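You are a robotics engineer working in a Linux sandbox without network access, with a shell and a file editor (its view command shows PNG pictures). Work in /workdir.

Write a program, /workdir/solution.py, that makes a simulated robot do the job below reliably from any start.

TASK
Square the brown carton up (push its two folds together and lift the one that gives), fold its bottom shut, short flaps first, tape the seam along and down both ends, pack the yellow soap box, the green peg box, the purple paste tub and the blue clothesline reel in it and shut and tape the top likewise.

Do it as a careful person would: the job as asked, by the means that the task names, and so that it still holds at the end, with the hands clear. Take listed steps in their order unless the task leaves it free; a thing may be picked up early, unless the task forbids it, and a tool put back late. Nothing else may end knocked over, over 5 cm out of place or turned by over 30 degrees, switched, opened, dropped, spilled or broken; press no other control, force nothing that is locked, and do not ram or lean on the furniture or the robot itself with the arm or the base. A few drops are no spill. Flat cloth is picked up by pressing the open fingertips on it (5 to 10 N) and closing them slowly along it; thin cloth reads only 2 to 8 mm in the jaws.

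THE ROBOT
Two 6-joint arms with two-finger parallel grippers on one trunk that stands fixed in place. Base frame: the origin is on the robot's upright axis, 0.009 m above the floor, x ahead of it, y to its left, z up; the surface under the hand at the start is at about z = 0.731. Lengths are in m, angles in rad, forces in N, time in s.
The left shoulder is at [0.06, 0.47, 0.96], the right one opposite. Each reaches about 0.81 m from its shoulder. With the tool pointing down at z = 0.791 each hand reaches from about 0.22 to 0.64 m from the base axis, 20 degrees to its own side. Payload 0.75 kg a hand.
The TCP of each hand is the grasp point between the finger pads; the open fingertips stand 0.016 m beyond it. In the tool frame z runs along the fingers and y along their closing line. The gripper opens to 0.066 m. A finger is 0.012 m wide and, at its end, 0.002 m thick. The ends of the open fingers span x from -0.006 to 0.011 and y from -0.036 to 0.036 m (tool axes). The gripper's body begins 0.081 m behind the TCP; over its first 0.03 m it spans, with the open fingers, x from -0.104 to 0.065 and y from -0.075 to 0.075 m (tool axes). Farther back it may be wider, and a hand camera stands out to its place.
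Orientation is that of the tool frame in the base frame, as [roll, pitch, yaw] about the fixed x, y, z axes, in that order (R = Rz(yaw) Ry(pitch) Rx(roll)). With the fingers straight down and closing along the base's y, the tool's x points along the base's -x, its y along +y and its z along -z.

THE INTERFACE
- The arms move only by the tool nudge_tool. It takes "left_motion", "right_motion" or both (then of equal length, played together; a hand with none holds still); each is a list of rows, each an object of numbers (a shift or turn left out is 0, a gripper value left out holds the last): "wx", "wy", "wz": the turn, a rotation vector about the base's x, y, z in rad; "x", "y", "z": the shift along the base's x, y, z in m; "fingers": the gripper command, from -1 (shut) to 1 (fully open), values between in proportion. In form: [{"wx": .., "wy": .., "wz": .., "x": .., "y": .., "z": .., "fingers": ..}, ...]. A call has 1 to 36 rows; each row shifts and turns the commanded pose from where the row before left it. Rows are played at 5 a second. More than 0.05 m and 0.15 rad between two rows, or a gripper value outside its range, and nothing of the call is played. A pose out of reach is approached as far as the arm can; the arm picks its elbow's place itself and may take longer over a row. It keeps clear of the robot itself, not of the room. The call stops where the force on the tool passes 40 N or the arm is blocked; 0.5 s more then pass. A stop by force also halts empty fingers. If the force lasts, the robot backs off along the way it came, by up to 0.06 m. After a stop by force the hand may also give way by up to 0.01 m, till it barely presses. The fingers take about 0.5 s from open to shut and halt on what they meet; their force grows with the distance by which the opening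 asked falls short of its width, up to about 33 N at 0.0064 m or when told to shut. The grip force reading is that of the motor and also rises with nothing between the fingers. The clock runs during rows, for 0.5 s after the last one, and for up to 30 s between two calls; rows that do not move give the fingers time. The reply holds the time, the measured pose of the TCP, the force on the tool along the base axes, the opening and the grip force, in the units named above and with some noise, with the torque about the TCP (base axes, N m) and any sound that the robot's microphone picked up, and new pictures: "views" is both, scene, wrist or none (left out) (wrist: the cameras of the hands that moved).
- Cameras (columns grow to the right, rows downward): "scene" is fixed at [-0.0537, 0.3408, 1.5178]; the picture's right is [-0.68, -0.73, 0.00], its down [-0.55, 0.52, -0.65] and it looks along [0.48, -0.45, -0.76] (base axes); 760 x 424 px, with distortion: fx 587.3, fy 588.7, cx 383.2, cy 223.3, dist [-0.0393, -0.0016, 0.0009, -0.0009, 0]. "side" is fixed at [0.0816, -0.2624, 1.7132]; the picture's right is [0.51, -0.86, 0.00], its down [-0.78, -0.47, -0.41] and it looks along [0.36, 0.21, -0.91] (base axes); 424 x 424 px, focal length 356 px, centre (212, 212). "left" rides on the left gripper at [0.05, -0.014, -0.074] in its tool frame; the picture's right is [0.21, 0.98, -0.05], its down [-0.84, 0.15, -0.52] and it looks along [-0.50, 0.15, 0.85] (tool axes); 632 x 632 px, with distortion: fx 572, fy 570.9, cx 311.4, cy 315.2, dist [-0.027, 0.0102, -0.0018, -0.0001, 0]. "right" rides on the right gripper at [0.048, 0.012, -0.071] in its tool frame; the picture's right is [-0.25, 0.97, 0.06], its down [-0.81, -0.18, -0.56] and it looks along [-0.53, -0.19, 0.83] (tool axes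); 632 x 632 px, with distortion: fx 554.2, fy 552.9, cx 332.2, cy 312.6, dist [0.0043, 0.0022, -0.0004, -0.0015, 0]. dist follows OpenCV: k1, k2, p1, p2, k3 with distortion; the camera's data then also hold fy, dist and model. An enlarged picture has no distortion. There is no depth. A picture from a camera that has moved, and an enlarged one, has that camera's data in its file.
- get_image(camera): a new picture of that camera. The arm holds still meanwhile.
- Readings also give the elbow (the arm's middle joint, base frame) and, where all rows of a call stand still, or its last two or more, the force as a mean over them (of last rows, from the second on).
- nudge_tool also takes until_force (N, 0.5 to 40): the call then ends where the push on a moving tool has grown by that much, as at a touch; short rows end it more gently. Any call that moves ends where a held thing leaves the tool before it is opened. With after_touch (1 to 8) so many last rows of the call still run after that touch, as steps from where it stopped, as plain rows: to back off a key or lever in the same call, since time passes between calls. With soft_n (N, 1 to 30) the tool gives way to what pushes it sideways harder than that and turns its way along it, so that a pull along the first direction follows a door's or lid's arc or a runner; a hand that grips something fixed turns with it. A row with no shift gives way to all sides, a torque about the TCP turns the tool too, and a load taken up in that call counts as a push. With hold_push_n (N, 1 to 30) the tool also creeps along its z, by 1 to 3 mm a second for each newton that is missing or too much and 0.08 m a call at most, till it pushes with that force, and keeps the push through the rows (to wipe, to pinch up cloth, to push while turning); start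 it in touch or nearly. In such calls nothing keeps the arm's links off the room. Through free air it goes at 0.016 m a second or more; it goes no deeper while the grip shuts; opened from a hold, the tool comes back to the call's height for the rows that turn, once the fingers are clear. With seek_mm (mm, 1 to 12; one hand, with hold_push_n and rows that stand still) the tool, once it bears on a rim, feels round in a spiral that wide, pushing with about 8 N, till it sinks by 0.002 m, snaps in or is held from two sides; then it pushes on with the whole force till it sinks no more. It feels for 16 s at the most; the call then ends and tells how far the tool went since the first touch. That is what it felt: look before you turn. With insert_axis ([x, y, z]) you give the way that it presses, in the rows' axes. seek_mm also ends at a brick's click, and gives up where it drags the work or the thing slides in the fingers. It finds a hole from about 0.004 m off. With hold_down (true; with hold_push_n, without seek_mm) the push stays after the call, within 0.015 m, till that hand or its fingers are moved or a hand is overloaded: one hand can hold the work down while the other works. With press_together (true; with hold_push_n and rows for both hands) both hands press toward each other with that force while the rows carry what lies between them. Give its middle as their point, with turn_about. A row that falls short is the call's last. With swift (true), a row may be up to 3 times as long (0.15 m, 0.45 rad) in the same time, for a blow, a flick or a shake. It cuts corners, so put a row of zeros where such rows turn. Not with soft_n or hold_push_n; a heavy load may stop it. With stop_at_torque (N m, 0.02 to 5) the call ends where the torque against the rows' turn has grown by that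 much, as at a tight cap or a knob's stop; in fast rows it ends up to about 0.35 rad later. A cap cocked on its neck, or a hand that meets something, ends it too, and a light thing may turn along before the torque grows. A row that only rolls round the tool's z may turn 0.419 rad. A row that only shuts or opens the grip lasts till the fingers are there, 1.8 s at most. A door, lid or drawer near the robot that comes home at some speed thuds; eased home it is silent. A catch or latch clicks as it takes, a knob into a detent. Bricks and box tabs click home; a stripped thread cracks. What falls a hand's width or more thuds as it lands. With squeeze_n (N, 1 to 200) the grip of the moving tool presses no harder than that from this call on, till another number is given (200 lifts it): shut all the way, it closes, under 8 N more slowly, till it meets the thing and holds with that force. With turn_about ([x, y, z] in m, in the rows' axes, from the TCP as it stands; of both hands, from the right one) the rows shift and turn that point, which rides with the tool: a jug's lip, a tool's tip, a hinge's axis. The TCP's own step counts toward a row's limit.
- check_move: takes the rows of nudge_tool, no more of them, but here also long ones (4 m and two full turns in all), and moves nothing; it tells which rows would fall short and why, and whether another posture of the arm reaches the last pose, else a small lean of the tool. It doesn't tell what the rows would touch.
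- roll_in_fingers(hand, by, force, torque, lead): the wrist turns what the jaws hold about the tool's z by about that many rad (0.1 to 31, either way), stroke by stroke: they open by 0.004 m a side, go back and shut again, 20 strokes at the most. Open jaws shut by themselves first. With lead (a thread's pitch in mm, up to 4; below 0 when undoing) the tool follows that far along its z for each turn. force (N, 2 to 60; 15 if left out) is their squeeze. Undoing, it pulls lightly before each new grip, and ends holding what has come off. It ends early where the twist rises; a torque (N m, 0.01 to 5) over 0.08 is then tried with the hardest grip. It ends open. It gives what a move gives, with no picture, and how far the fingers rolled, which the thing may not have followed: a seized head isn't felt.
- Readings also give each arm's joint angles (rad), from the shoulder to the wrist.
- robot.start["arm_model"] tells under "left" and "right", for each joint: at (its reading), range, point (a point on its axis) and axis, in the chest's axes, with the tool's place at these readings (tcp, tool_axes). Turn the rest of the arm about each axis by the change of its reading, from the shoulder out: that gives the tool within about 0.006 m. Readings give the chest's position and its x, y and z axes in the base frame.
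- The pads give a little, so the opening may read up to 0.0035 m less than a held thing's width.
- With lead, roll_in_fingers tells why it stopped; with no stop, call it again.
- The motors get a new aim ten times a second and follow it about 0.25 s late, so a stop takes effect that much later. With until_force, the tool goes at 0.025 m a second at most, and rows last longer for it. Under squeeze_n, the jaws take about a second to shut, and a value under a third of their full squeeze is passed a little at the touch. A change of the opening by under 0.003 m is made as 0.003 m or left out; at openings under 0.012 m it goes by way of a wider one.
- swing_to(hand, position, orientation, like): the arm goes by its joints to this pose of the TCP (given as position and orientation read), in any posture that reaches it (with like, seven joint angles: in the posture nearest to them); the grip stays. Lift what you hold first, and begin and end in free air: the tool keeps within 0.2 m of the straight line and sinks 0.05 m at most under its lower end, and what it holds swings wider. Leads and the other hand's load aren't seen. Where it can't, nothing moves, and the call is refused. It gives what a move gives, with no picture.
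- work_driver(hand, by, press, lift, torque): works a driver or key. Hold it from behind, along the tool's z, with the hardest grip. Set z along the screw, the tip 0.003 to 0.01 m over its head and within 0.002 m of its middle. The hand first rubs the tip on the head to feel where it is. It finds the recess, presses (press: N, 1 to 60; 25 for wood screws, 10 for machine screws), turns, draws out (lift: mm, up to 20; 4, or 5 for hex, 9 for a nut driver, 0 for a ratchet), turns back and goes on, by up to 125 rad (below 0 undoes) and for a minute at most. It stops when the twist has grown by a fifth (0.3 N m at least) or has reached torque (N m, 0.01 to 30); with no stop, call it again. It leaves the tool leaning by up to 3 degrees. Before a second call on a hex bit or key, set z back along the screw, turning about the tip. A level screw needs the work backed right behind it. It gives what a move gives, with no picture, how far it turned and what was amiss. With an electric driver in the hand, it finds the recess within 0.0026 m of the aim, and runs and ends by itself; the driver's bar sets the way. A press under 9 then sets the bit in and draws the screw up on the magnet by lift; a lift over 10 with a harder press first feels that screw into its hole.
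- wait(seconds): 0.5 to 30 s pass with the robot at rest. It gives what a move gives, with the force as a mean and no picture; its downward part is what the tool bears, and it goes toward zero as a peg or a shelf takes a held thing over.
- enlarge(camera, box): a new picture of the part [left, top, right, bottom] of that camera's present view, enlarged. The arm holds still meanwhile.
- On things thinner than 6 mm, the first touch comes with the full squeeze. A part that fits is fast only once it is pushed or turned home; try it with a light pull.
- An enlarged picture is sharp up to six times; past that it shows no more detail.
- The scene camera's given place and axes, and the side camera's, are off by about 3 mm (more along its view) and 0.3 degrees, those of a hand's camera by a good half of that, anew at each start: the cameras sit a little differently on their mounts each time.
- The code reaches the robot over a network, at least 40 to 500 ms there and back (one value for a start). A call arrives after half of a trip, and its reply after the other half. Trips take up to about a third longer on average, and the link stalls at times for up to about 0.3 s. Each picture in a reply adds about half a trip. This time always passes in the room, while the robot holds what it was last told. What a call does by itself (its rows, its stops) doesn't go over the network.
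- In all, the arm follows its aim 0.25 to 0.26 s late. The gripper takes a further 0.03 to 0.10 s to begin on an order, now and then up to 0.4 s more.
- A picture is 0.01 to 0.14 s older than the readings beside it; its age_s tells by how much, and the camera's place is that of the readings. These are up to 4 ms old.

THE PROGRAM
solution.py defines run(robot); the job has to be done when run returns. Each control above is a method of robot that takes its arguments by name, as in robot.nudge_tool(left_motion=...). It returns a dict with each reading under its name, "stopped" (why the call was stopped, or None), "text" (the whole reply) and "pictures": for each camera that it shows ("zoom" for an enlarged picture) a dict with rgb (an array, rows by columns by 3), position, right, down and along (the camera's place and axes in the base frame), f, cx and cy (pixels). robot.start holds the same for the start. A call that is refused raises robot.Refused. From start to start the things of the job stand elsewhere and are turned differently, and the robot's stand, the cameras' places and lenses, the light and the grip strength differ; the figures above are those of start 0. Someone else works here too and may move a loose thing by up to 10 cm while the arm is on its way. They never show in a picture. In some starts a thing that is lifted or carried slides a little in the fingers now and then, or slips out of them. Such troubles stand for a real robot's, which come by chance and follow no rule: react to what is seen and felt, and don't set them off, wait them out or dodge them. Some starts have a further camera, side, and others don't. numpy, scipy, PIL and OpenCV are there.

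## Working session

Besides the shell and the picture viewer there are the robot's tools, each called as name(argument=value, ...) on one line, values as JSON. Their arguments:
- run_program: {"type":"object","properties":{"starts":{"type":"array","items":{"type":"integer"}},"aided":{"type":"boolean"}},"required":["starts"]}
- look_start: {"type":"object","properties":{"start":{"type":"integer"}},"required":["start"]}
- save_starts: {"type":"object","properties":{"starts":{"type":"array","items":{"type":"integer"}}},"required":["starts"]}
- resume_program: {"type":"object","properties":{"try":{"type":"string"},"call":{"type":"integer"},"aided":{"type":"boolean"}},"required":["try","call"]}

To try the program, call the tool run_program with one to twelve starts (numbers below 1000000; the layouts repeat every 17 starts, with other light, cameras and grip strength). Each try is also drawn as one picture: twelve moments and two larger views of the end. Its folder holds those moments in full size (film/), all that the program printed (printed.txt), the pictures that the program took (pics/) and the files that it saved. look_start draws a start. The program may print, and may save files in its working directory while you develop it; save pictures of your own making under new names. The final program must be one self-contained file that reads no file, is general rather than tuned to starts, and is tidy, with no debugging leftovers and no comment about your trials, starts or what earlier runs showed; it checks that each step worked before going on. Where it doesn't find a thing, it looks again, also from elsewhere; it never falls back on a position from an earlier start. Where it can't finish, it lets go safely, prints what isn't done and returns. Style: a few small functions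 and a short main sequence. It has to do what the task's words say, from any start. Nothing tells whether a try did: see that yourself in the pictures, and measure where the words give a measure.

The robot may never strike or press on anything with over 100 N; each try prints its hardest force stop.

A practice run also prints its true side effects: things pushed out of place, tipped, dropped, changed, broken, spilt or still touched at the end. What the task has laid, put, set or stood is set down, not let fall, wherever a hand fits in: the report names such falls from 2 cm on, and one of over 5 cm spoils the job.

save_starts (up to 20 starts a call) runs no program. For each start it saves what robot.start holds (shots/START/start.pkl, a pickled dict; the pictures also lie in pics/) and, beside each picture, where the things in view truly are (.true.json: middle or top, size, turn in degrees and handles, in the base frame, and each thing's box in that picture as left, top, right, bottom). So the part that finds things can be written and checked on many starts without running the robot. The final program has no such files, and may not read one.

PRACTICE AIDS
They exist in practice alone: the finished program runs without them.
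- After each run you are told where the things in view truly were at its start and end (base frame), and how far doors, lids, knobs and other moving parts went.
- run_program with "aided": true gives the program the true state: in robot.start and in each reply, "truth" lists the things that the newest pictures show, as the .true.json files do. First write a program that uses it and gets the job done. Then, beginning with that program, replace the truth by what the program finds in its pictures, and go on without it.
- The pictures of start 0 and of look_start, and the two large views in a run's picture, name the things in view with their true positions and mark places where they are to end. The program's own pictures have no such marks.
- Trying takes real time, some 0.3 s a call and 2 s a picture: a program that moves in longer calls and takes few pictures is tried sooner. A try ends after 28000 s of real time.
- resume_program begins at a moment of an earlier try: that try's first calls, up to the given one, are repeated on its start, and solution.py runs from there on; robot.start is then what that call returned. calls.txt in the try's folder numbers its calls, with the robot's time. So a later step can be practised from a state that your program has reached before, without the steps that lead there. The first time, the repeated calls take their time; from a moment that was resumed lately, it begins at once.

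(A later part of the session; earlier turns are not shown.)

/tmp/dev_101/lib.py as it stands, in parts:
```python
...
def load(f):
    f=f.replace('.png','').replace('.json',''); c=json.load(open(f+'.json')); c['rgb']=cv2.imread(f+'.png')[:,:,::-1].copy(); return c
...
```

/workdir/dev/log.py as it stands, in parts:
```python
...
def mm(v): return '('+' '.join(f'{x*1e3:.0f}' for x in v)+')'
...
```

resume_program(try="098_start33", call=340, aided=true)

```text
start 33: the program ran to its end; ended at 1336 s after 347 calls; force stops 0; side effects: none; picture: runs/111_start33/film.png
truly, at the start (base frame, m): brown carton middle [0.337, -0.134, 0.742], turned -80.0 degrees; yellow soap box middle [0.538, 0.144, 0.768], turned -101.0 degrees; brown carton inside top [0.293, -0.142, 0.829], turned -80.0 degrees; green peg box middle [0.442, 0.187, 0.77], turned -80.0 degrees; purple paste tub middle [0.354, 0.124, 0.77], turned -10.0 degrees; blue clothesline reel middle [0.369, 0.229, 0.771], turned -109.0 degrees; goods board middle [0.436, 0.173, 0.746], turned 84.0 degrees; brown carton left wall middle [0.331, -0.099, 0.749], turned to 2.0 degrees (shut 90.0, open 0.0); brown carton left top flap middle [0.419, -0.083, 0.749], turned to 0.0 degrees (shut 90.0, open 0.0); brown carton left bottom flap middle [0.242, -0.116, 0.749], turned to 0.0 degrees (shut 90.0, open 0.0); brown carton front bottom flap middle [0.245, -0.151, 0.742], turned to 0.0 degrees (shut 90.0, open 0.0); brown carton front top flap middle [0.429, -0.117, 0.742], turned to 0.0 degrees (shut 90.0, open 0.0); brown carton back wall middle [0.368, -0.301, 0.752], turned to 178.0 degrees (shut 90.0, open 0.0); brown carton back bottom flap middle [0.275, -0.318, 0.752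], turned to 0.0 degrees (shut 90.0, open 0.0); brown carton back top flap middle [0.46, -0.284, 0.752], turned to 0.0 degrees (shut 90.0, open 0.0); carton leaflet middle [0.716, -0.184, 0.873], turned -99.0 degrees
truly, at the end (base frame, m): brown carton middle [0.273, -0.232, 0.877], turned -71.0 degrees; yellow soap box middle [0.538, 0.144, 0.768], turned -101.0 degrees; brown carton inside top [0.355, -0.204, 0.922], turned -71.0 degrees; green peg box middle [0.442, 0.187, 0.77], turned -80.0 degrees; purple paste tub middle [0.354, 0.124, 0.77], turned -10.0 degrees; blue clothesline reel middle [0.369, 0.229, 0.771], turned -109.0 degrees; brown carton right bottom flap middle [0.383, -0.281, 0.921], turned to 93.5 degrees (shut 90.0, open 0.0); brown carton left wall middle [0.317, -0.091, 0.877], turned to 87.8 degrees (shut 90.0, open 0.0); brown carton right wall middle [0.396, -0.322, 0.877], turned to 87.8 degrees (shut 90.0, open 0.0); brown carton left bottom flap middle [0.329, -0.133, 0.924], turned to 90.0 degrees (shut 90.0, open 0.0); brown carton front bottom flap middle [0.314, -0.218, 0.928], turned to 90.2 degrees (shut 90.0, open 0.0); brown carton left top flap middle [0.317, -0.092, 0.787], turned to 0.0 degrees (shut 90.0, open 0.0); brown carton back bottom flap middle [0.399, -0.196, 0.928], turned to 90.2 degrees (shut 90.0, open 0.0); brown carton right top flap middle [0.395, -0.322, 0.787], turned to 0.0 degrees (shut 90.0, open 0.0); red tape gun middle [0.421, -0.61, 0.77], turned 1.0 degrees; brown carton front top flap middle [0.274, -0.232, 0.783], turned to 1.2 degrees (shut 90.0, open 0.0)
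truly, parts that move: brown carton left wall turns from 90 (shut) to 0 (open) degrees: 2 at the start, 2 to 87.8 on the way, 87.8 at the end; brown carton left top flap turns from 90 (shut) to 0 (open) degrees: 0 at the start, 0 to 0 on the way, 0 at the end; brown carton left bottom flap turns from 90 (shut) to 0 (open) degrees: 0 at the start, 0 to 90 on the way, 90 at the end; brown carton front bottom flap turns from 90 (shut) to 0 (open) degrees: 0 at the start, 0 to 90.3 on the way, 90.2 at the end; brown carton front top flap turns from 90 (shut) to 0 (open) degrees: 0 at the start, 0 to 1.6 on the way, 1.2 at the end; brown carton back wall turns from 90 (shut) to 0 (open) degrees: 178 at the start, 92.2 to 178 on the way, 92.2 at the end; brown carton back bottom flap turns from 90 (shut) to 0 (open) degrees: 0 at the start, 0 to 90.3 on the way, 90.2 at the end; brown carton back top flap turns from 90 (shut) to 0 (open) degrees: 0 at the start, 0 to 0.9 on the way, 0.3 at the end
!! 506 the tape has a gap ['tape_bottom:541', 'tape:444']
```

```bash
cd /workdir && cut -c1-200 runs/111_start33/log.txt | head -80; sed -n '/^class Bench/,$p' dev/vision.py
```

```text
   344 held(41 -1 -10)a34 w22 gun q0.74 (408 -507)-163 err (3 -0 -1)(-1 1 -3)
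[347] thud / stopped in row 9 (right hand): the held thing left the tool
   place gun [ 326. -677.] 1 2.1 [0.  0.5 0.8]
   356 found 0.93 up[0. 1.] gun q0.61 (308 -715)-23 err (-59 -90 -635)(-48 -196 -562)
   361 found 0.91 up[0. 1.] gun q0.39 (306 -712)-24 err (-61 -87 -634)(-51 -196 -562)
   costs 2.4731373238345924 0.5362882388327003
   367 look gun q0.94 (308 -714)-24 err (6 -2 2)(4 -2 2)
   378 held(47 -1 -4)a30 w22 gun q0.70 (173 -590)-50 err (3 3 -1)(3 -7 -3)
   384 held(48 -3 -6)a31 w22 gun q0.76 (411 -482)-165 err (3 -2 -0)(-0 1 -2)
   387 look carton q0.96 (338 -227)16 err (2 -2 0) r(-0 0 -0) -2/-2 84/84 90/90 84/84 94/94
3N6t0 3N14t0 3N21t0    393 roller (-4 -137 -39) true (-6 -138 -41) e129 sw0 ln-1 a32 tw1 rl0 w21.8 F[ 7.8  4.4 -3.9]
1N11t0 1N20t0    398 roller (-4 -137 -7) true (-4 -139 -10) e129 sw0 ln-1 a32 tw1 rl-0 w21.8 F[ 2.2  0.6 -1. ]
   403 look carton q0.98 (332 -202)17 err (3 -2 1) r(0 -0 -0) -2/-2 82/83 90/90 84/83 94/94
   407 held(49 -2 -5)a32 w22 gun q0.74 (385 -400)-164 err (3 0 1)(0 1 2)
[410] rip 7N-2t0 [411] rip 8N-4t0 [412] rip 8N-4t0 [413] rip 8N-4t0    415 roller (2 -25 19) true (-3 -23 14) e92 sw3 ln-0 a32 tw0 rl2 w21.8 F[ 0.8  0.9 -9.6]
   419 look carton q0.98 (332 -203)17 err (3 -2 -0) r(-0 0 -0) -2/-2 84/90 90/90 85/90 94/94
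   423 held(42 -3 -7)a31 w22 gun q0.74 (347 -263)-163 err (2 -2 -3)(-1 0 -3)
[424] rip 5N2t0 [425] rip 5N3t0 [426] rip 5N3t0 [427] rip 6N2t0 [428] rip 5N3t0    430 roller (0 101 12) true (2 100 14) e90 sw-3 ln0 a32 tw-0 rl-4 w21.8 F[ 1.2  0.9 -5.5]
   436 held(44 -3 -8)a31 w22 gun q0.78 (310 -136)-163 err (1 -2 -1)(1 1 -1)
   438 look carton q0.98 (332 -203)17 err (3 -2 -1) r(0 0 -0) -2/-2 85/90 90/90 85/90 94/94
[444] rip 5N-7t2 4N-6t6 [446] rip 5N-7t8 5N-7t10    449 roller (-1 113 -35) true (-12 134 -53) e40 sw-3 ln3 a28 tw-9 rl-4 w24.4 F[ 1.7 -5.  -0.4]
[453] snap    456 held(41 -4 -8)a32 w22 gun q0.70 (282 -35)-164 err (2 -3 -2)(1 -0 -3)
   461 held(42 -0 -4)a34 w22 gun q0.78 (358 -684)10 err (-0 1 0)(6 -4 -1)
   470 look gun q0.91 (337 -678)0 err (5 -1 2)(6 -3 2)
   478 look carton q0.98 (355 -205)16 err (3 -1 -0) r(0 -0 -1) -1/-2 89/90 90/90 88/90 93/94
   tint 70 67 67 66 68 67 67 67 67 67 68 68 68 67 68 68 67 68 69 0 0 0 87 86 87
   490 look carton q0.94 (356 -205)17 err (3 -1 1) r(0 -0 -0) -2/-2 87/90 90/90 87/90 93/94
   tint 70 69 68 68 68 67 67 67 68 67 68 68 69 68 68 68 68 68 69 0 0 0 87 86 87
   502 look carton q0.96 (356 -204)17 err (3 -0 1) r(-0 0 -0) -1/-2 88/90 90/90 89/90 93/94
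   tint 70 69 70 68 70 71 71 74 75 76 81 81 78 79 79 77 77 77 75 0 0 0 87 86 88
!! 506 the tape has a gap ['tape_bottom:541', 'tape:444']
   place gun [ 326. -627.] 1 2.0 [0.  0.6 0.9]
   514 look carton q0.97 (355 -205)16 err (3 -1 0) r(-0 0 -1) -1/-2 90/90 90/90 90/90 92/94
   tint 69 68 68 67 66 68 66 67 67 67 67 67 69 67 68 67 68 68 68 0 0 0 87 86 86
   526 look carton q0.94 (355 -205)16 err (3 -1 1) r(0 -0 -0) -2/-2 87/90 90/90 87/90 92/94
   tint 69 68 68 68 68 68 67 68 68 68 67 67 69 68 68 68 68 68 68 0 0 0 87 86 86
   538 look carton q0.96 (355 -205)17 err (3 -1 1) r(-0 0 -0) -1/-2 87/90 90/90 88/90 91/94
   tint 70 70 68 69 71 70 73 75 75 76 79 81 79 79 78 78 79 76 75 0 0 0 87 86 86
   546 look carton q0.95 (355 -205)17 err (3 -1 1) r(-0 0 -0) -1/-2 87/90 90/90 87/90 91/94
   seam lag [-1.  2. -4.]
   558 look carton q0.97 (355 -205)17 err (3 -2 1) r(0 0 -0) -2/-2 88/90 90/90 88/90 91/94
   565 look gun q0.93 (339 -677)0 err (7 -0 2)(8 -2 2)
   576 held(50 1 -6)a30 w22 gun q0.76 (373 -675)0 err (1 2 -1)(7 -10 -1)
   582 held(50 -2 -6)a31 w22 gun q0.75 (429 -460)-163 err (4 -2 -0)(1 3 1)
   585 look carton q0.97 (355 -205)17 err (3 -2 0) r(0 0 -0) -2/-2 89/90 90/90 89/90 90/94
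[587] rip 5N-3t0    589 roller (-1 -136 -39) true (-2 -138 -43) e128 sw-1 ln0 a32 tw1 rl0 w21.8 F[ 6.3  7.1 -3.9]
[591] rip 5N-2t0    593 roller (0 -135 -8) true (0 -139 -14) e127 sw-2 ln0 a32 tw2 rl-1 w21.8 F[ 2.7  5.7 -1.1]
   598 look carton q0.96 (355 -205)17 err (2 -2 0) r(-0 0 -0) -2/-2 89/90 90/90 89/90 90/94
   602 held(47 -2 -7)a33 w22 gun q0.67 (404 -381)-165 err (2 -1 -3)(1 -0 -6)
4N7t0 [606] rip 8N7t0 [607] rip 9N4t0 [608] rip 9N4t0 [609] rip 9N4t0    611 roller (3 -25 10) true (-3 -20 14) e93 sw1 ln1 a31 tw0 rl0 w21.8 F[ 0.3  0.1 -8.7]
   616 look carton q0.99 (355 -205)17 err (3 -2 0) r(-0 0 0) -2/-2 89/90 90/90 89/90 90/94
   620 held(49 -4 -8)a31 w22 gun q0.81 (373 -266)-163 err (2 -2 -0)(1 -4 -0)
[621] rip 5N2t0 [622] rip 6N1t0 [623] rip 6N2t0 [624] rip 6N2t0 [625] rip 6N2t0    627 roller (0 104 12) true (-2 105 14) e91 sw3 ln0 a32 tw1 rl1 w21.8 F[-2.5 -1.2 -5.2]
   633 held(50 -3 -9)a31 w22 gun q0.79 (335 -138)-163 err (2 -2 -2)(-2 1 -2)
   636 look carton q0.99 (355 -205)17 err (3 -2 -0) r(-0 0 -0) -2/-2 89/90 90/90 88/90 90/94
[642] rip 6N-10t4 6N-9t7 6N-10t10 7N-11t14 7N-11t16 7N-8t16 [648] rip 6N-8t16    650 roller (-0 114 -10) true (-2 136 -47) e31 sw-1 ln1 a31 tw-13 rl-8 w26.0 F[ 2.5 -6.4  0.3]
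[654] snap    657 held(44 -3 -11)a37 w22 gun q0.72 (301 -40)-166 err (2 -1 -1)(-3 -1 -1)
   663 held(45 -2 -9)a43 w22 gun q0.78 (361 -629)12 err (2 2 1)(-1 -2 -0)
   672 look gun q0.89 (333 -627)0 err (5 1 2)(6 -1 2)
   681 look carton q0.98 (360 -209)18 err (4 -2 -1) r(0 -0 -1) -2/-2 90/90 90/90 89/90 90/94
   tint 68 68 67 67 66 68 66 67 66 68 67 68 68 68 68 68 68 69 68 53 51 60 89 88 88
== 685 done: taping the bottom
class Bench(Motion):
    """The robot with its cameras and with what it knows of the things on the table."""

    def __init__(self, robot):
        super().__init__(robot)
        self.first = {camera: View(camera, picture) for camera, picture in robot.start['pictures'].items()}
        self.fixed = [camera for camera in self.first if camera not in HANDS]
        self.mounts = {hand: inv(self.reading(hand)) @ self.first[hand].T for hand in HANDS}
        self.errors = {camera: np.zeros(6) for camera in self.first}
        self.things, self.walls, self.table, self.edge = {}, [], None, None
        for view in self.first.values():
            self.register(view)

    def register(self, view):
        view.given = self.joints(view.camera) - self.arms[view.camera].offset if view.camera in HANDS else view.T
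        self.locate(view)
        view.hide([arm.balls(self.joints(hand), self.width(hand)) for hand, arm in self.arms.items()])
        view.blocks = self.screens()
        return view

    def screens(self):
        """The blocks of each thing that may hide another."""
        return {name: list(thing.blocks(False)) for name, thing in self.things.items() if name not in ('board', 'leaflet')}

    def locate(self, view):
        """Puts a view's camera where it truly was, as far as the robot's errors are known."""
        error = twist(self.errors[view.camera])
        if view.camera in HANDS:
            arm = self.arms[view.camera]
            view.T = arm.tool(view.given + arm.offset) @ self.mounts[view.camera] @ error
        else:
            view.T = pose(view.given[:3, 3]) @ error @ pose(R=view.given[:3, :3])

    def view(self, camera, thing=None):
        """A new picture; that of a fixed camera is enlarged round the thing."""
        if thing and camera in self.fixed:
            uv = self.first[camera].project(thing.corners())
            margin = 50 if thing.hand else 20
            box = np.clip([uv.min(0) - margin, uv.max(0) + margin], 0, self.first[camera].hidden.shape[::-1]).astype(int)
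            if np.ptp(box, axis=0).min() > 30:
                picture = self.call('enlarge', camera=camera, box=box.ravel().tolist())['pictures']['zoom']
                return self.register(View(camera, picture))
        return self.register(View(camera, self.call('get_image', camera=camera)['pictures'][camera]))

    def views(self, thing, enlarged=True):
        """New pictures from the fixed cameras and from the hands' cameras that face the thing."""
        for held in filter(lambda t: t.hand, self.things.values()):
            held.T = self.measured(held.hand) @ inv(held.grip)
        hands = [hand for hand in HANDS if hand == thing.hand
                 or np.mean(unit(place(inv(self.measured(hand) @ self.mounts[hand]), thing.corners()))[:, 2] > .85) > .2]
        return [self.view(camera, enlarged and thing) for camera in self.fixed + hands]

    def room(self, *but):
        """The obstacles: the table, the wall, the robot's shelf and the things not held; what is named may be touched."""
        blocks = [block(np.eye(4), (0, -1.2, .5), (1.5, 1.2, self.table - .01 * ('table' in but))),
                  block(pose(SHELF_EDGE), (-.5, -.6, -.06), (0, .6, 0))]
        for name, thing in self.things.items():
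            if name == 'leaflet':
                blocks.append(block(thing.T @ pose(R=rot(Y, 28.7)), (0, -.21, 0), (.03, .21, .3)))
            elif name not in but and not thing.hand:
                blocks += thing.blocks(name != 'gun')
        return blocks + self.walls

    def map_table(self, views):
        """Finds the table's edge from its colour and from the things on it; its right end touches a wall."""
        grid = np.insert(np.dstack(np.mgrid[.1:1.1:.01, -1.2:.6:.01]), 2, self.table, 2)
        bare = sum(sample(view.evidence('table'), view.project(grid)) for view in views) > 0
        points = [grid[ndimage.binary_opening(bare, iterations=3)]] + [thing.corners() for thing in self.things.values()]
        self.edge = cv2.convexHull(np.float32(np.vstack(points)[:, :2]))
        corners, ahead = cv2.approxPolyDP(self.edge, .015, True)[:, 0], self.things['leaflet'].T[:2, 0]
        start, (x, y) = max(zip(corners, np.roll(corners, -1, 0) - corners), key=lambda side: side[1] @ ahead - .8 * norm(side[1]))
        self.walls = [block(pose((*start, 0), turn_about(Z, np.arctan2(y, x))), (-.6, -.3, 0), (1, 0, 2))]

    def crowding(self, thing, enough, overhang=0, but=()):
        """The cost of a thing's standing over the table's edge or near to something else."""
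        corners = thing.corners()
        points = np.vstack([corners + s / 4 * (np.roll(corners, n, 0) - corners) for s, n in product(range(4), (1, 2))])
        inside = min(cv2.pointPolygonTest(self.edge, corner[:2], True) for corner in corners)
        return 300 * (max(0, -inside - overhang) + max(0, enough - block_distance(points, self.room(thing.name, *but)[1:]).min()))

    def best_place(self, thing, places, costs):
        """Of (cost, pose) pairs, the pose of the thing at which the sum of what `costs` yields is least."""
        now, best = thing.T, (np.inf, None)
        for total, thing.T in sorted(places, key=lambda p: p[0]):
            terms = costs(thing.T)
            while total < best[0] and (term := next(terms, None)) is not None:
                total += term
            best = min(best, (total, thing.T), key=lambda b: b[0])
        if best[1] is not None: thing.T = best[1]; print('   place', thing.name[:6], (thing.T[:2, 3] * 1e3).round(), round(np.degrees(np.arctan2(thing.T[1, 0], thing.T[0, 0]))), round(best[0], 1), np.round(list(costs(thing.T)), 1))  # dev
        thing.T = now
        if best[1] is None:
            raise Failed(f'there is no place for the {thing.name}')
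        return best[1]

    def rate(self, hand, candidates, opening, but=('carton',), enough=.01):
        """The cost of the best of the strokes."""
        return self.choose(hand, candidates, self.room(*but), opening, None, enough)[0]

    def go(self, hand, candidates, opening=None, but=('carton',), enough=.01, other=None):
        """Takes a hand to the start of the best stroke, which may touch the things named in `but`; gives the stroke."""
        _, stroke, path = self.choose(hand, candidates, self.room(*but), opening, other, enough)
        if path is None:
            raise Failed(f'the {hand} hand cannot reach its work')
        idle = self.arms[HANDS[hand == 'left']]
        if not (idle.mass or idle.push.any()) and apart(self.arms[hand].balls(path), self.other(hand)).min() < .015:
            import traceback; print('   park', idle.name, round(1e3 * apart(self.arms[hand].balls(path), self.other(hand)).min()), *[f.name for f in traceback.extract_stack()[-4:-2]])  # dev
            self.park(idle.name)
        if opening not in (None, self.arms[hand].opening):
            self.grip({hand: opening})
        self.travel(hand, path[0], self.room())
        return stroke

    def park(self, hand):
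        """Takes a hand out of the way, to its own side."""
        side = self.arms[hand].side
        places = [(0, [pose((x, .42 * side, 1.05), aim(-20 * side, 70))]) for x in (.3, .36)]
        self.travel(hand, self.choose(hand, places, self.room())[2][0], self.room())

    def onward(self, hand, candidates):
        """The best of the strokes on the carton that the hand can go straight on to."""
        stroke = self.choose(hand, candidates, self.room('carton'), enough=.01, from_here=True)[1]
        if stroke is None:
            raise Failed(f'the {hand} hand cannot reach its work')
        return stroke

    def approach(self, hand, thing, strokes, opening):
        """Goes to the start of one of the strokes() on a thing, and again if the thing is then seen elsewhere."""
        for _ in range(4):
            stroke, before = self.go(hand, strokes(), opening, (thing.name,), .003), thing.T
            try:
                if self.look(thing) < .01:
                    return list(thing.T @ inv(before) @ stroke)
            except Failed:
                self.find(hand, thing, .14, range(-45, 46, 9))
        raise Failed(f'the {thing.name} does not stay in its place')

    def drag(self, hand, thing, spot, end, force):
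        """Sets the fingertips on or behind a thing, at a spot given in its frame, and draws them to the point `end`."""
        def strokes():
            start = place(thing.T, spot)
            way = (start + .05 * Z, *np.linspace(start, end, 4), end + .05 * Z)
            return [((90 - down) / 10, [tip_at(p, aim(-self.arms[hand].side * azimuth, down)) for p in way])
                    for azimuth, down in product((0, 25, 50, 90), (90, 75, 60, 45, 35))]

        stroke = self.approach(hand, thing, strokes, 0)
        self.follow({hand: stroke[1:-1]}, 8, .03, -force * Z)
        self.move({hand: stroke[-1:]}, .05, push={hand: NONE})
        thing.T = pose(end - place(thing.T, spot)) @ thing.T
        self.discover(thing, self.views(thing, False), .08, range(-30, 31, 6))
        self.look(thing)

    def watch(self, hand, thing, turn=0, roll=0, down=50, distance=.4):
        """Takes a hand to where its camera sees the thing and where it hides little of it from the fixed cameras."""
        arm, corners, candidates = self.arms[hand], thing.corners(), []
        x, y, _ = corners.mean(0) - arm.shoulder
        screens = [screen for name, blocks in self.screens().items() if name != thing.name for screen in blocks]
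        for more_turn, more_down, nearer in product((0, -20, 20, -40, 40), (0, -15, 15, -30), (0, .08, -.08)):
            R = aim(np.degrees(np.arctan2(y, x)) + turn + more_turn, down + more_down, roll + 90)
            T = pose(corners.mean(0), R) @ pose((nearer - distance) * Z, rot(X, -2)) @ inv(self.mounts[hand])
            q = arm.postures(T)[0]
            if not np.isnan(q).any():
                eyes = [self.first[camera].T[:3, 3] for camera in self.fixed]
                hidden = np.mean([covers(arm.balls(q), eye, corners - eye) for eye in eyes])
                hidden += screened(place(T, self.mounts[hand][:3, 3]), corners, screens).mean()
                candidates.append((abs(more_turn) / 40 + abs(more_down) / 40 + abs(nearer) * 5 + 4 * hidden, [T]))
        self.go(hand, candidates, .066, (), .04, self.other(hand))

    def calibrate(self, views):
        """Finds the joints' offsets and the cameras' true places from views of the flat carton."""
        def cameras(values):
            values = values.reshape(-1, 6)
            self.errors = dict(zip(self.errors, values[2:]))
            for arm, offset in zip(self.arms.values(), values):
                arm.q, arm.offset = arm.q + offset - arm.offset, offset
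            for view in [*views, *self.first.values()]:
                self.locate(view)

        spread = [(.01, .01, .006, 0, 0, .03) + (0,) * 6] + 2 * [(.01, .01, .01, .025, .025, .025)]
        spread += [np.repeat((.0017, .003) if camera in HANDS else (.004, .005), 3) for camera in self.errors]
        return self.things['carton'].fit(views, np.concatenate(spread), .06, cameras)

    def discover(self, thing, views, radius, turns, forms=()):
        """Searches the views for a thing on the table; gives the share of its outline that is confirmed."""
        thing.search(views, radius, turns, np.clip(np.ptp(thing.corners(), axis=0).max() / 25, .008, .015))
        self.things[thing.name] = thing
        return thing.fit(views, ON_TABLE + forms)

    def find(self, hand, thing, radius, turns, forms=()):
        """Looks for a thing from one place after another."""
        centre, form = thing.T, thing.form
        for turn, down in ((0, 65), (40, 50), (-40, 50)):
            thing.T, thing.form = centre, form
            self.watch(hand, thing, turn, down=down)
            if self.discover(thing, self.views(thing, False), radius, turns, forms) > SURE:
                return
        raise Failed(f'the {thing.name} is not to be seen')

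    def look(self, thing, forms=(), spread=ON_TABLE):
        """Sees anew where a thing is, also if it has been moved; gives how far it is from where it was expected."""
        before = thing.T, thing.form
        expected = thing.corners()
        if thing.fit(self.views(thing), spread + forms, .03) < SURE:
            thing.T, thing.form = before
            if self.discover(thing, self.views(thing, False), .12, range(-30, 31, 10), forms) < SURE:
                thing.T, thing.form = before
                raise Failed(f'the {thing.name} is not as expected')
        return norm(thing.corners() - expected, axis=1).mean()

    def carry(self, hand, thing, mass, mass_at=NONE):
        """Makes the thing that a hand has shut on that hand's load."""
        thing.hand, thing.grip = hand, inv(thing.T) @ self.measured(hand)
        self.arms[hand].mass, self.arms[hand].mass_at = mass, place(inv(thing.grip), mass_at)

    def check_grip(self, thing, push_at=NONE, guesses=()):
        """Sees how a thing lies in the fingers; gives the tool's pose in its frame, less the arm's present error."""
        def cameras(values):
            errors.append(tool @ twist(values) @ inv(tool))
            for view in filter(lambda v: v.camera != arm.name, views):
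                self.locate(view)
                view.T = inv(errors[-1]) @ view.T

        def fitted(grip):
            thing.T, thing.grip = tool @ inv(grip), grip
            return thing.fit(views, np.r_[IN_HAND, 0 * thing.form, OF_HAND], .03, cameras), thing.T, errors[-1]

        arm, errors = self.arms[thing.hand], []
        if self.width(thing.hand) < .012:
            raise Failed(f'the {thing.name} is not in the hand')
        views, tool = self.views(thing), self.measured(thing.hand)
        for view in views:
            view.hidden &= view.camera != arm.name or thing.name in GOODS
        _, thing.T, error = max(map(fitted, (thing.grip, *guesses)), key=lambda seen: seen[0])
        thing.q = _  # dev
        thing.grip, corners = inv(thing.T) @ tool, thing.corners()
        plates = [place(thing.T @ T, cuboid(-half, half)) for T, half in SCREENS.get(thing.name, ())]
        arm.load = np.insert(place(inv(tool), np.vstack([corners[::len(corners) // 50 * 2 + 1], *plates])), 3, .003, 1)
        arm.push_at, thing.T = place(inv(thing.grip), push_at), error @ thing.T
        return inv(thing.T) @ tool

    def release(self, thing, opening, height):
        """Lets go of a thing, which comes to stand at the given height."""
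        arm = self.arms[thing.hand]
        thing.T, thing.hand = level(arm.tool() @ inv(thing.grip), height), None
        arm.load, arm.mass, arm.push, arm.push_at = np.zeros((0, 4)), 0., NONE, .016 * Z
        self.grip({arm.name: min(opening, .066)}, squeeze_n=200)
```

```bash
cd /workdir/dev && cat > t40.py <<'E'
from log import *
import job3
for n in (344,356,367,378,387,403):
    b=pickle.load(open(f'/tmp/dump/111_start33_{n}.pkl','rb'))[0]
    a=b.arms['left']
    print(n,b.reply['t'],np.round(b.reply['left_position'],4),b.reply['left_ft_force'],a.push,mm(b.lag('left')),a.holds_seam)
for n in (344,352,361,379,399):
    b=pickle.load(open(f'/tmp/dump/110_start33_{n}.pkl','rb'))[0]
    a=b.arms['left']
    print(n,b.reply['t'],np.round(b.reply['left_position'],4),b.reply['left_ft_force'],a.push,mm(b.lag('left')),a.holds_seam)
E
python3 t40.py
```

```text
344 757.6 [ 0.314 -0.148  0.945] [1.4, -2.0, 16.6] [  0.   0. -10.] (-0 2 -4) True
356 796.9 [ 0.315 -0.149  0.951] [0.4, 0.3, 3.2] [  0.   0. -10.] (-1 4 -9) True
367 830.8 [ 0.315 -0.149  0.951] [0.0, -0.2, 3.8] [  0.   0. -10.] (-1 4 -9) True
378 848.4 [ 0.315 -0.149  0.951] [-0.1, -0.6, 4.1] [  0.   0. -10.] (-1 4 -9) True
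387 867.0 [ 0.315 -0.149  0.951] [0.0, 1.0, 3.7] [  0.   0. -10.] (-1 4 -9) True
403 892.2 [ 0.315 -0.149  0.952] [-0.2, -0.6, 4.2] [  0.   0. -10.] (-1 4 -11) True
344 756.2 [ 0.314 -0.148  0.945] [1.0, -1.8, 16.6] [  0.   0. -10.] (-0 2 -4) True
352 781.6 [ 0.314 -0.148  0.945] [0.7, -1.3, 16.1] [  0.   0. -10.] (-0 2 -4) True
361 803.8 [ 0.314 -0.148  0.945] [1.8, -2.8, 15.9] [  0.   0. -10.] (-0 2 -4) True
379 855.6 [ 0.314 -0.148  0.945] [1.0, -2.4, 16.4] [  0.   0. -10.] (0 2 -4) True
399 893.5 [ 0.314 -0.148  0.945] [0.5, -2.2, 16.4] [  0.   0. -10.] (0 2 -4) True
```

```bash
cd /workdir && cut -c1-260 runs/109_start33/log.txt | head -30; grep -n "SHELF_EDGE" dev/*.py | head -3
```

```text
   place gun [ 326. -677.] 1 2.2 [0.  0.5 0.9]
   353 look gun q0.00 (417 -505)-165 err (-113 304 8)(-137 59 -7)
!! 369 the gun is not to be seen ['tape_bottom:541', 'tape:432', 'take_gun:283', 'approach:448', 'find:510']
   place gun [ 326. -677.] 1 2.0 [0.  0.5 0.8]
   378 look gun q0.00 (277 -375)150 err (-253 434 8)(-286 371 -7)
!! 392 the gun is not to be seen ['tape_bottom:541', 'tape:432', 'take_gun:283', 'approach:448', 'find:510']
   place gun [ 326. -677.] 1 2.2 [0.  0.6 0.9]
[395] right hand out of reach, approached as far as the arm can: row 19 (row 19: the arm would meet the robot's body; short by 0.018 m and 0.105 rad)
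[396] right hand out of reach, approached as far as the arm can: row 1 (row 1: the arm would meet the robot's body; short by 0.024 m and 0.105 rad)
[397] right hand out of reach, approached as far as the arm can: row 1 (row 1: the arm would meet the robot's body; short by 0.023 m and 0.105 rad)
!! 397 the right arm does not get to its place ['tape_bottom:541', 'tape:432', 'take_gun:283', 'approach:443', 'go:50', 'go:424', 'travel:461']
FAILED 399 taping the bottom
dev/job1.py:19:    carton = Thing('carton', carton_shape, pose(SHELF_EDGE + (.17, -.2, -.088), rot(Y, -90)), (-88, 0, 0, 0, 0, 0))
dev/vision.py:7:SHELF_EDGE = vec(.178, 0, .835)
dev/vision.py:73:        x, _, z = self.T[:3, 3] - SHELF_EDGE - .008
```

```bash
cd /workdir/dev && cat > t41.py <<'E'
from log import *
import job3, json
import glob
b=pickle.load(open(f'/tmp/dump/109_start33_378.pkl','rb'))[0]
print(sorted(glob.glob('../runs/109_start33/*')), sorted(glob.glob('../runs/109_start33/film/*')))
E
python3 t41.py; cat job1.py
```

```text
['../runs/109_start33/calls.txt', '../runs/109_start33/film', '../runs/109_start33/film.png', '../runs/109_start33/log.txt', '../runs/109_start33/look353.jpg', '../runs/109_start33/look378.jpg', '../runs/109_start33/pics', '../runs/109_start33/printed.txt', '../runs/109_start33/solution.py'] ['../runs/109_start33/film/00_0s.png', '../runs/109_start33/film/01_31s.png', '../runs/109_start33/film/02_75s.png', '../runs/109_start33/film/03_126s.png', '../runs/109_start33/film/04_158s.png', '../runs/109_start33/film/05_254s.png', '../runs/109_start33/film/06_343s.png', '../runs/109_start33/film/07_484s.png', '../runs/109_start33/film/08_631s.png', '../runs/109_start33/film/09_774s.png', '../runs/109_start33/film/10_827s.png', '../runs/109_start33/film/11_860s.png']
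from vision import *

# ---------------------------------------------------------------- surveying the table

def bed(carton):
    """The frame on the table amid the wall on which the carton lies; x points away from the robot."""
    return carton.T @ pose(rot(Z, carton.form[0]) @ vec(-.085, 0, -.0505) - .004 * X, rot(Y, 90))


def lying(carton, angle):
    """The pose and form of the lying carton if its walls are opened by the angle."""
    opened = Thing(carton.name, carton_shape, carton.T, np.r_[angle - 90, carton.form[1:]])
    return bed(carton) @ inv(bed(opened)) @ carton.T, opened.form


def survey(bench):
    """Finds the things of the job, and the errors of the arms and cameras."""
    first = list(bench.first.values())
    carton = Thing('carton', carton_shape, pose(SHELF_EDGE + (.17, -.2, -.088), rot(Y, -90)), (-88, 0, 0, 0, 0, 0))
    bench.discover(carton, first, .25, range(-48, 49, 8))
    F = bed(carton)
    bench.table = F[2, 3]
    board = Thing('board', board_shape, F @ pose((.08, .27, 0)), (.28, .183), [carton])
    leaflet = Thing('leaflet', leaflet_shape, F @ pose((.23, -.06, 0)), (), [carton, board])
    bench.discover(board, first, .15, range(-30, 31, 10))
    bench.discover(leaflet, first, .14, range(-24, 25, 6))
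    carton.rivals = [board]
    bench.find('right', carton, .1, range(-24, 25, 8))
    views = []
    for hand, (turn, roll, down, distance) in product(HANDS, ((35, 90, 55, .4), (0, 160, 45, .4), (-35, -90, 55, .4),
                                                              (0, -30, 65, .28), (20, 45, 50, .28), (0, 0, 45, .45))):
        bench.watch(hand, carton, turn, roll, down, distance)
        views.append(bench.view(hand))
    if bench.calibrate(views + [bench.view(camera, carton) for camera in bench.fixed]) < SURE:
        raise Failed('the cameras do not agree on the carton')
    F = bed(carton)
    bench.table = board.T[2, 3] = leaflet.T[2, 3] = F[2, 3]
    gun = Thing('gun', gun_shape, F @ pose((-.05, -.43, .029)))
    bench.find('right', gun, .2, range(-90, 91, 8))
    bench.find('left', board, .03, (-8, 0, 8), (.01, .01))
    views += [bench.view(camera) for camera in bench.first]
    leaflet.fit(views, ON_TABLE)
    bench.map_table(views)
    carton.rivals, gun.backdrop = [board, gun], [carton, board, leaflet]
    views = bench.views(board)
    for name, (shape, size) in GOODS.items():
        if bench.discover(Thing(name, shape, board.T @ pose(.012 * Z), size), views, .2, range(0, 180, 15)) < SURE:
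            bench.find('left', Thing(name, shape, board.T @ pose(.012 * Z), size), .25, range(0, 180, 15))


# ---------------------------------------------------------------- squaring the carton up

def blade(side, down, slant, roll):
    """Shut fingers as a blade along a fold, leaning away from it to the side and slanted toward the robot."""
    return aim(-90 * side, down) @ rot(X, -side * slant) @ rot(Z, roll)


def stop_strokes(F):
    """The left fingertips push the left fold along the table, and later make way for the rising wall."""
    def stroke(x, down, slant, roll, rise):
        way = [(vec(x, y, z + abs(slant) * 1e-4), down) for y, z in ((.131, .05), (.131, .018), (.131, .004), (.107, .004), (.114, .006))]
        way += [((x, .108, .006) + rot(X, -a) @ (0, -rise * part, .006), min(down, 138 - a)) for a, part in ((70, .5), (80, 1), (90, 1))]
        return [F @ tip_at(p, blade(1, lean, slant, roll)) for p, lean in way + [((x, .155, .07), 48), ((x, .29, .13), 48)]]
    return [(30 * rise - 15 * x + abs(slant) / 60 + (70 - down) / 32, stroke(x, down, slant, roll, rise))
            for x, down, slant, roll, rise in product((0, -.035, -.06), (70, 62, 54), (0, 15, -15, 30, 42), (-90, 90), (.01, .035))]


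def lift_strokes(F, angle):
    """The right fingertips feel the table, take the right fold and, lying in its groove, lead it up and over."""
    def stroke(x, down, slant, roll):
        def fold(a):
            return vec(x, -.132, .0095 if a else .0053 + (down - 60) * 1.2e-4) - .171 * rot(X, -max(a, angle)) @ Y
        way = [(vec(x, -.303, z), down) for z in (.05, .012, .004 + slant * 1e-4)]
        way += [(fold(0), down), (fold(14), down), (fold(14), 48)]
        way += [(fold(a), np.interp(a, (40, 90), (48, 70))) for a in range(20, 131, 10)]
        return [F @ tip_at(p, blade(-1, lean, slant, roll)) for p, lean in way]
    return [(abs(x) * 30 + slant / 30 + (down - 60) / 14, stroke(x, down, slant, roll))
            for x, down, slant, roll in product((0, -.03, .03), (60, 67, 74, 82), (0, 15, 30), (90, -90))]


def make_room(bench, carton):
    """Slides the flat carton under a fingertip to where both hands get at its folds."""
    def costs(_):
        yield max(bench.crowding(Thing('carton', carton_shape, *lying(carton, angle)), .012, .06) for angle in (2, 12, 30, 130))
        yield bench.rate('left', stop_strokes(bed(carton)), 0, ('carton', 'table'), .015)
        yield bench.rate('right', lift_strokes(bed(carton), 2), 0, ('carton', 'table'), .012)

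    F = bed(carton)
    places = [(10 * np.hypot(x, y) + abs(turn) / 20 + 1.5 * any((x, y, turn)),
               pose((x, y, 0)) @ F @ pose(R=rot(Z, turn)) @ inv(F) @ carton.T)
              for x, y, turn in product((0, -.012, .012, -.03, .03, -.06, .06), np.arange(-3, 4) * .02, (0, -9, 9, -18, 18))]
    goal, spots = bench.best_place(carton, places, costs), place(inv(carton.T) @ F, [(0, .04, .011), (0, -.21, .011)])
    for _ in range(4):
        offs = norm(place(goal - carton.T, spots), axis=1)
        if offs.max() < .009:
            return
        bench.drag('right', carton, spots[offs.argmax()], place(goal, spots[offs.argmax()]), 6)


def open_walls(bench, carton, higher):
    """Pushes the folds together, lifts the right one and holds the walls beyond square till they will stay square."""
    def squeeze(angle, force, share=1.):
        push = F[:3, :3] @ rot(X, -angle) @ vec(force * skew, force, min(angle / 20, 4))
        return dict(left=-share * push * (1, 1, 0) - 5 * Z * (angle == 0), right=push)

    for _ in range(3):
        F = bed(carton)
        stop = bench.go('left', stop_strokes(F), 0, ('carton', 'table'), .012)
        lift = bench.go('right', lift_strokes(F, carton.form[0] + 90), 0, ('carton', 'table'), .012)
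        if bench.look(carton) < .004:
            break
    skew = place(stop[2] - lift[2], .016 * Z) @ F[:3, 0] / .41
    bench.follow(dict(left=stop[1:2], right=lift[1:2]), 2)
    bench.follow(dict(left=stop[2:3], right=lift[2:3]), 2, .02, -10 * Z)
    stop = list(pose(-np.clip(bench.lag('left'), -.004, .004) * Z) @ stop)
    lift = list(pose((higher - bench.lag('right')) * Z) @ lift)
    print('felt', 1e3 * bench.lag('left')[2:], 1e3 * bench.lag('right')[2:], end=' ')  # dev
    bench.move(dict(right=lift[3:4]), push=dict(right=NONE))
    bench.settle('right')
    bench.follow(dict(left=stop[3:4] * 2), 6, .03, -2.5 * Z)
    bench.note('pushed')  # dev
    bench.move(dict(left=stop[4:5], right=[bench.tool('right')]), .03, push=squeeze(0, 8))
    bench.move(dict(right=lift[4:6]), .05)
    bench.press(squeeze(0, 16))
    bench.note('16N')  # dev
    bench.move(dict(left=stop[4:5], right=lift[6:9]), .05, push=squeeze(40, 14))
    bench.note('40')  # dev
    bench.move(dict(left=stop[4:5], right=lift[9:11]), .05, push=squeeze(60, 16, .5))
    bench.move(dict(left=stop[5:8], right=lift[11:14]), .05, push=squeeze(90, 16, 0))
    bench.move(dict(left=stop[8:]))
    bench.note('90')  # dev
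    bench.move(dict(right=lift[14:]), .05, push=dict(right=-8 * Z))
    bench.rest(60)
    bench.move(dict(right=lift[16:13:-1]), .05, push=dict(right=-5 * Z))
    bench.move(dict(right=[pose(.04 * Z) @ lift[13]]), .02, push=dict(right=NONE))


def see_lying(bench, carton):
    """Sees where the lying carton is and how far it is open."""
    def fitted(angle):
        carton.T, carton.form = guesses[angle]
        spread = (.02, .02, .01, 0, 0, .1, 8 * (angle > 2))
        return bench.discover(carton, views, .12, (-8, 0, 8)) and carton.fit(views, spread), carton.T, carton.form

    guesses = {angle: lying(carton, angle) for angle in (2, 10, 35, 60, 90)}
    carton.T, carton.form = guesses[90]
    bench.watch('left', carton, -35, down=35)
    views = bench.views(carton, False)
    _, carton.T, carton.form = max(map(fitted, guesses), key=lambda seen: seen[0])
    if carton.form[0] < -83:
        fitted(2)
    bench.show(carton, 'square')  # dev


def square_up(bench):
    carton = bench.things['carton']
    for higher in (0, -.002, .002):
        if carton.form[0] < -83:
            make_room(bench, carton)
        open_walls(bench, carton, higher)
        see_lying(bench, carton)
        if abs(carton.form[0]) < 12:
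            return
    raise Failed('the carton does not stay square')
```

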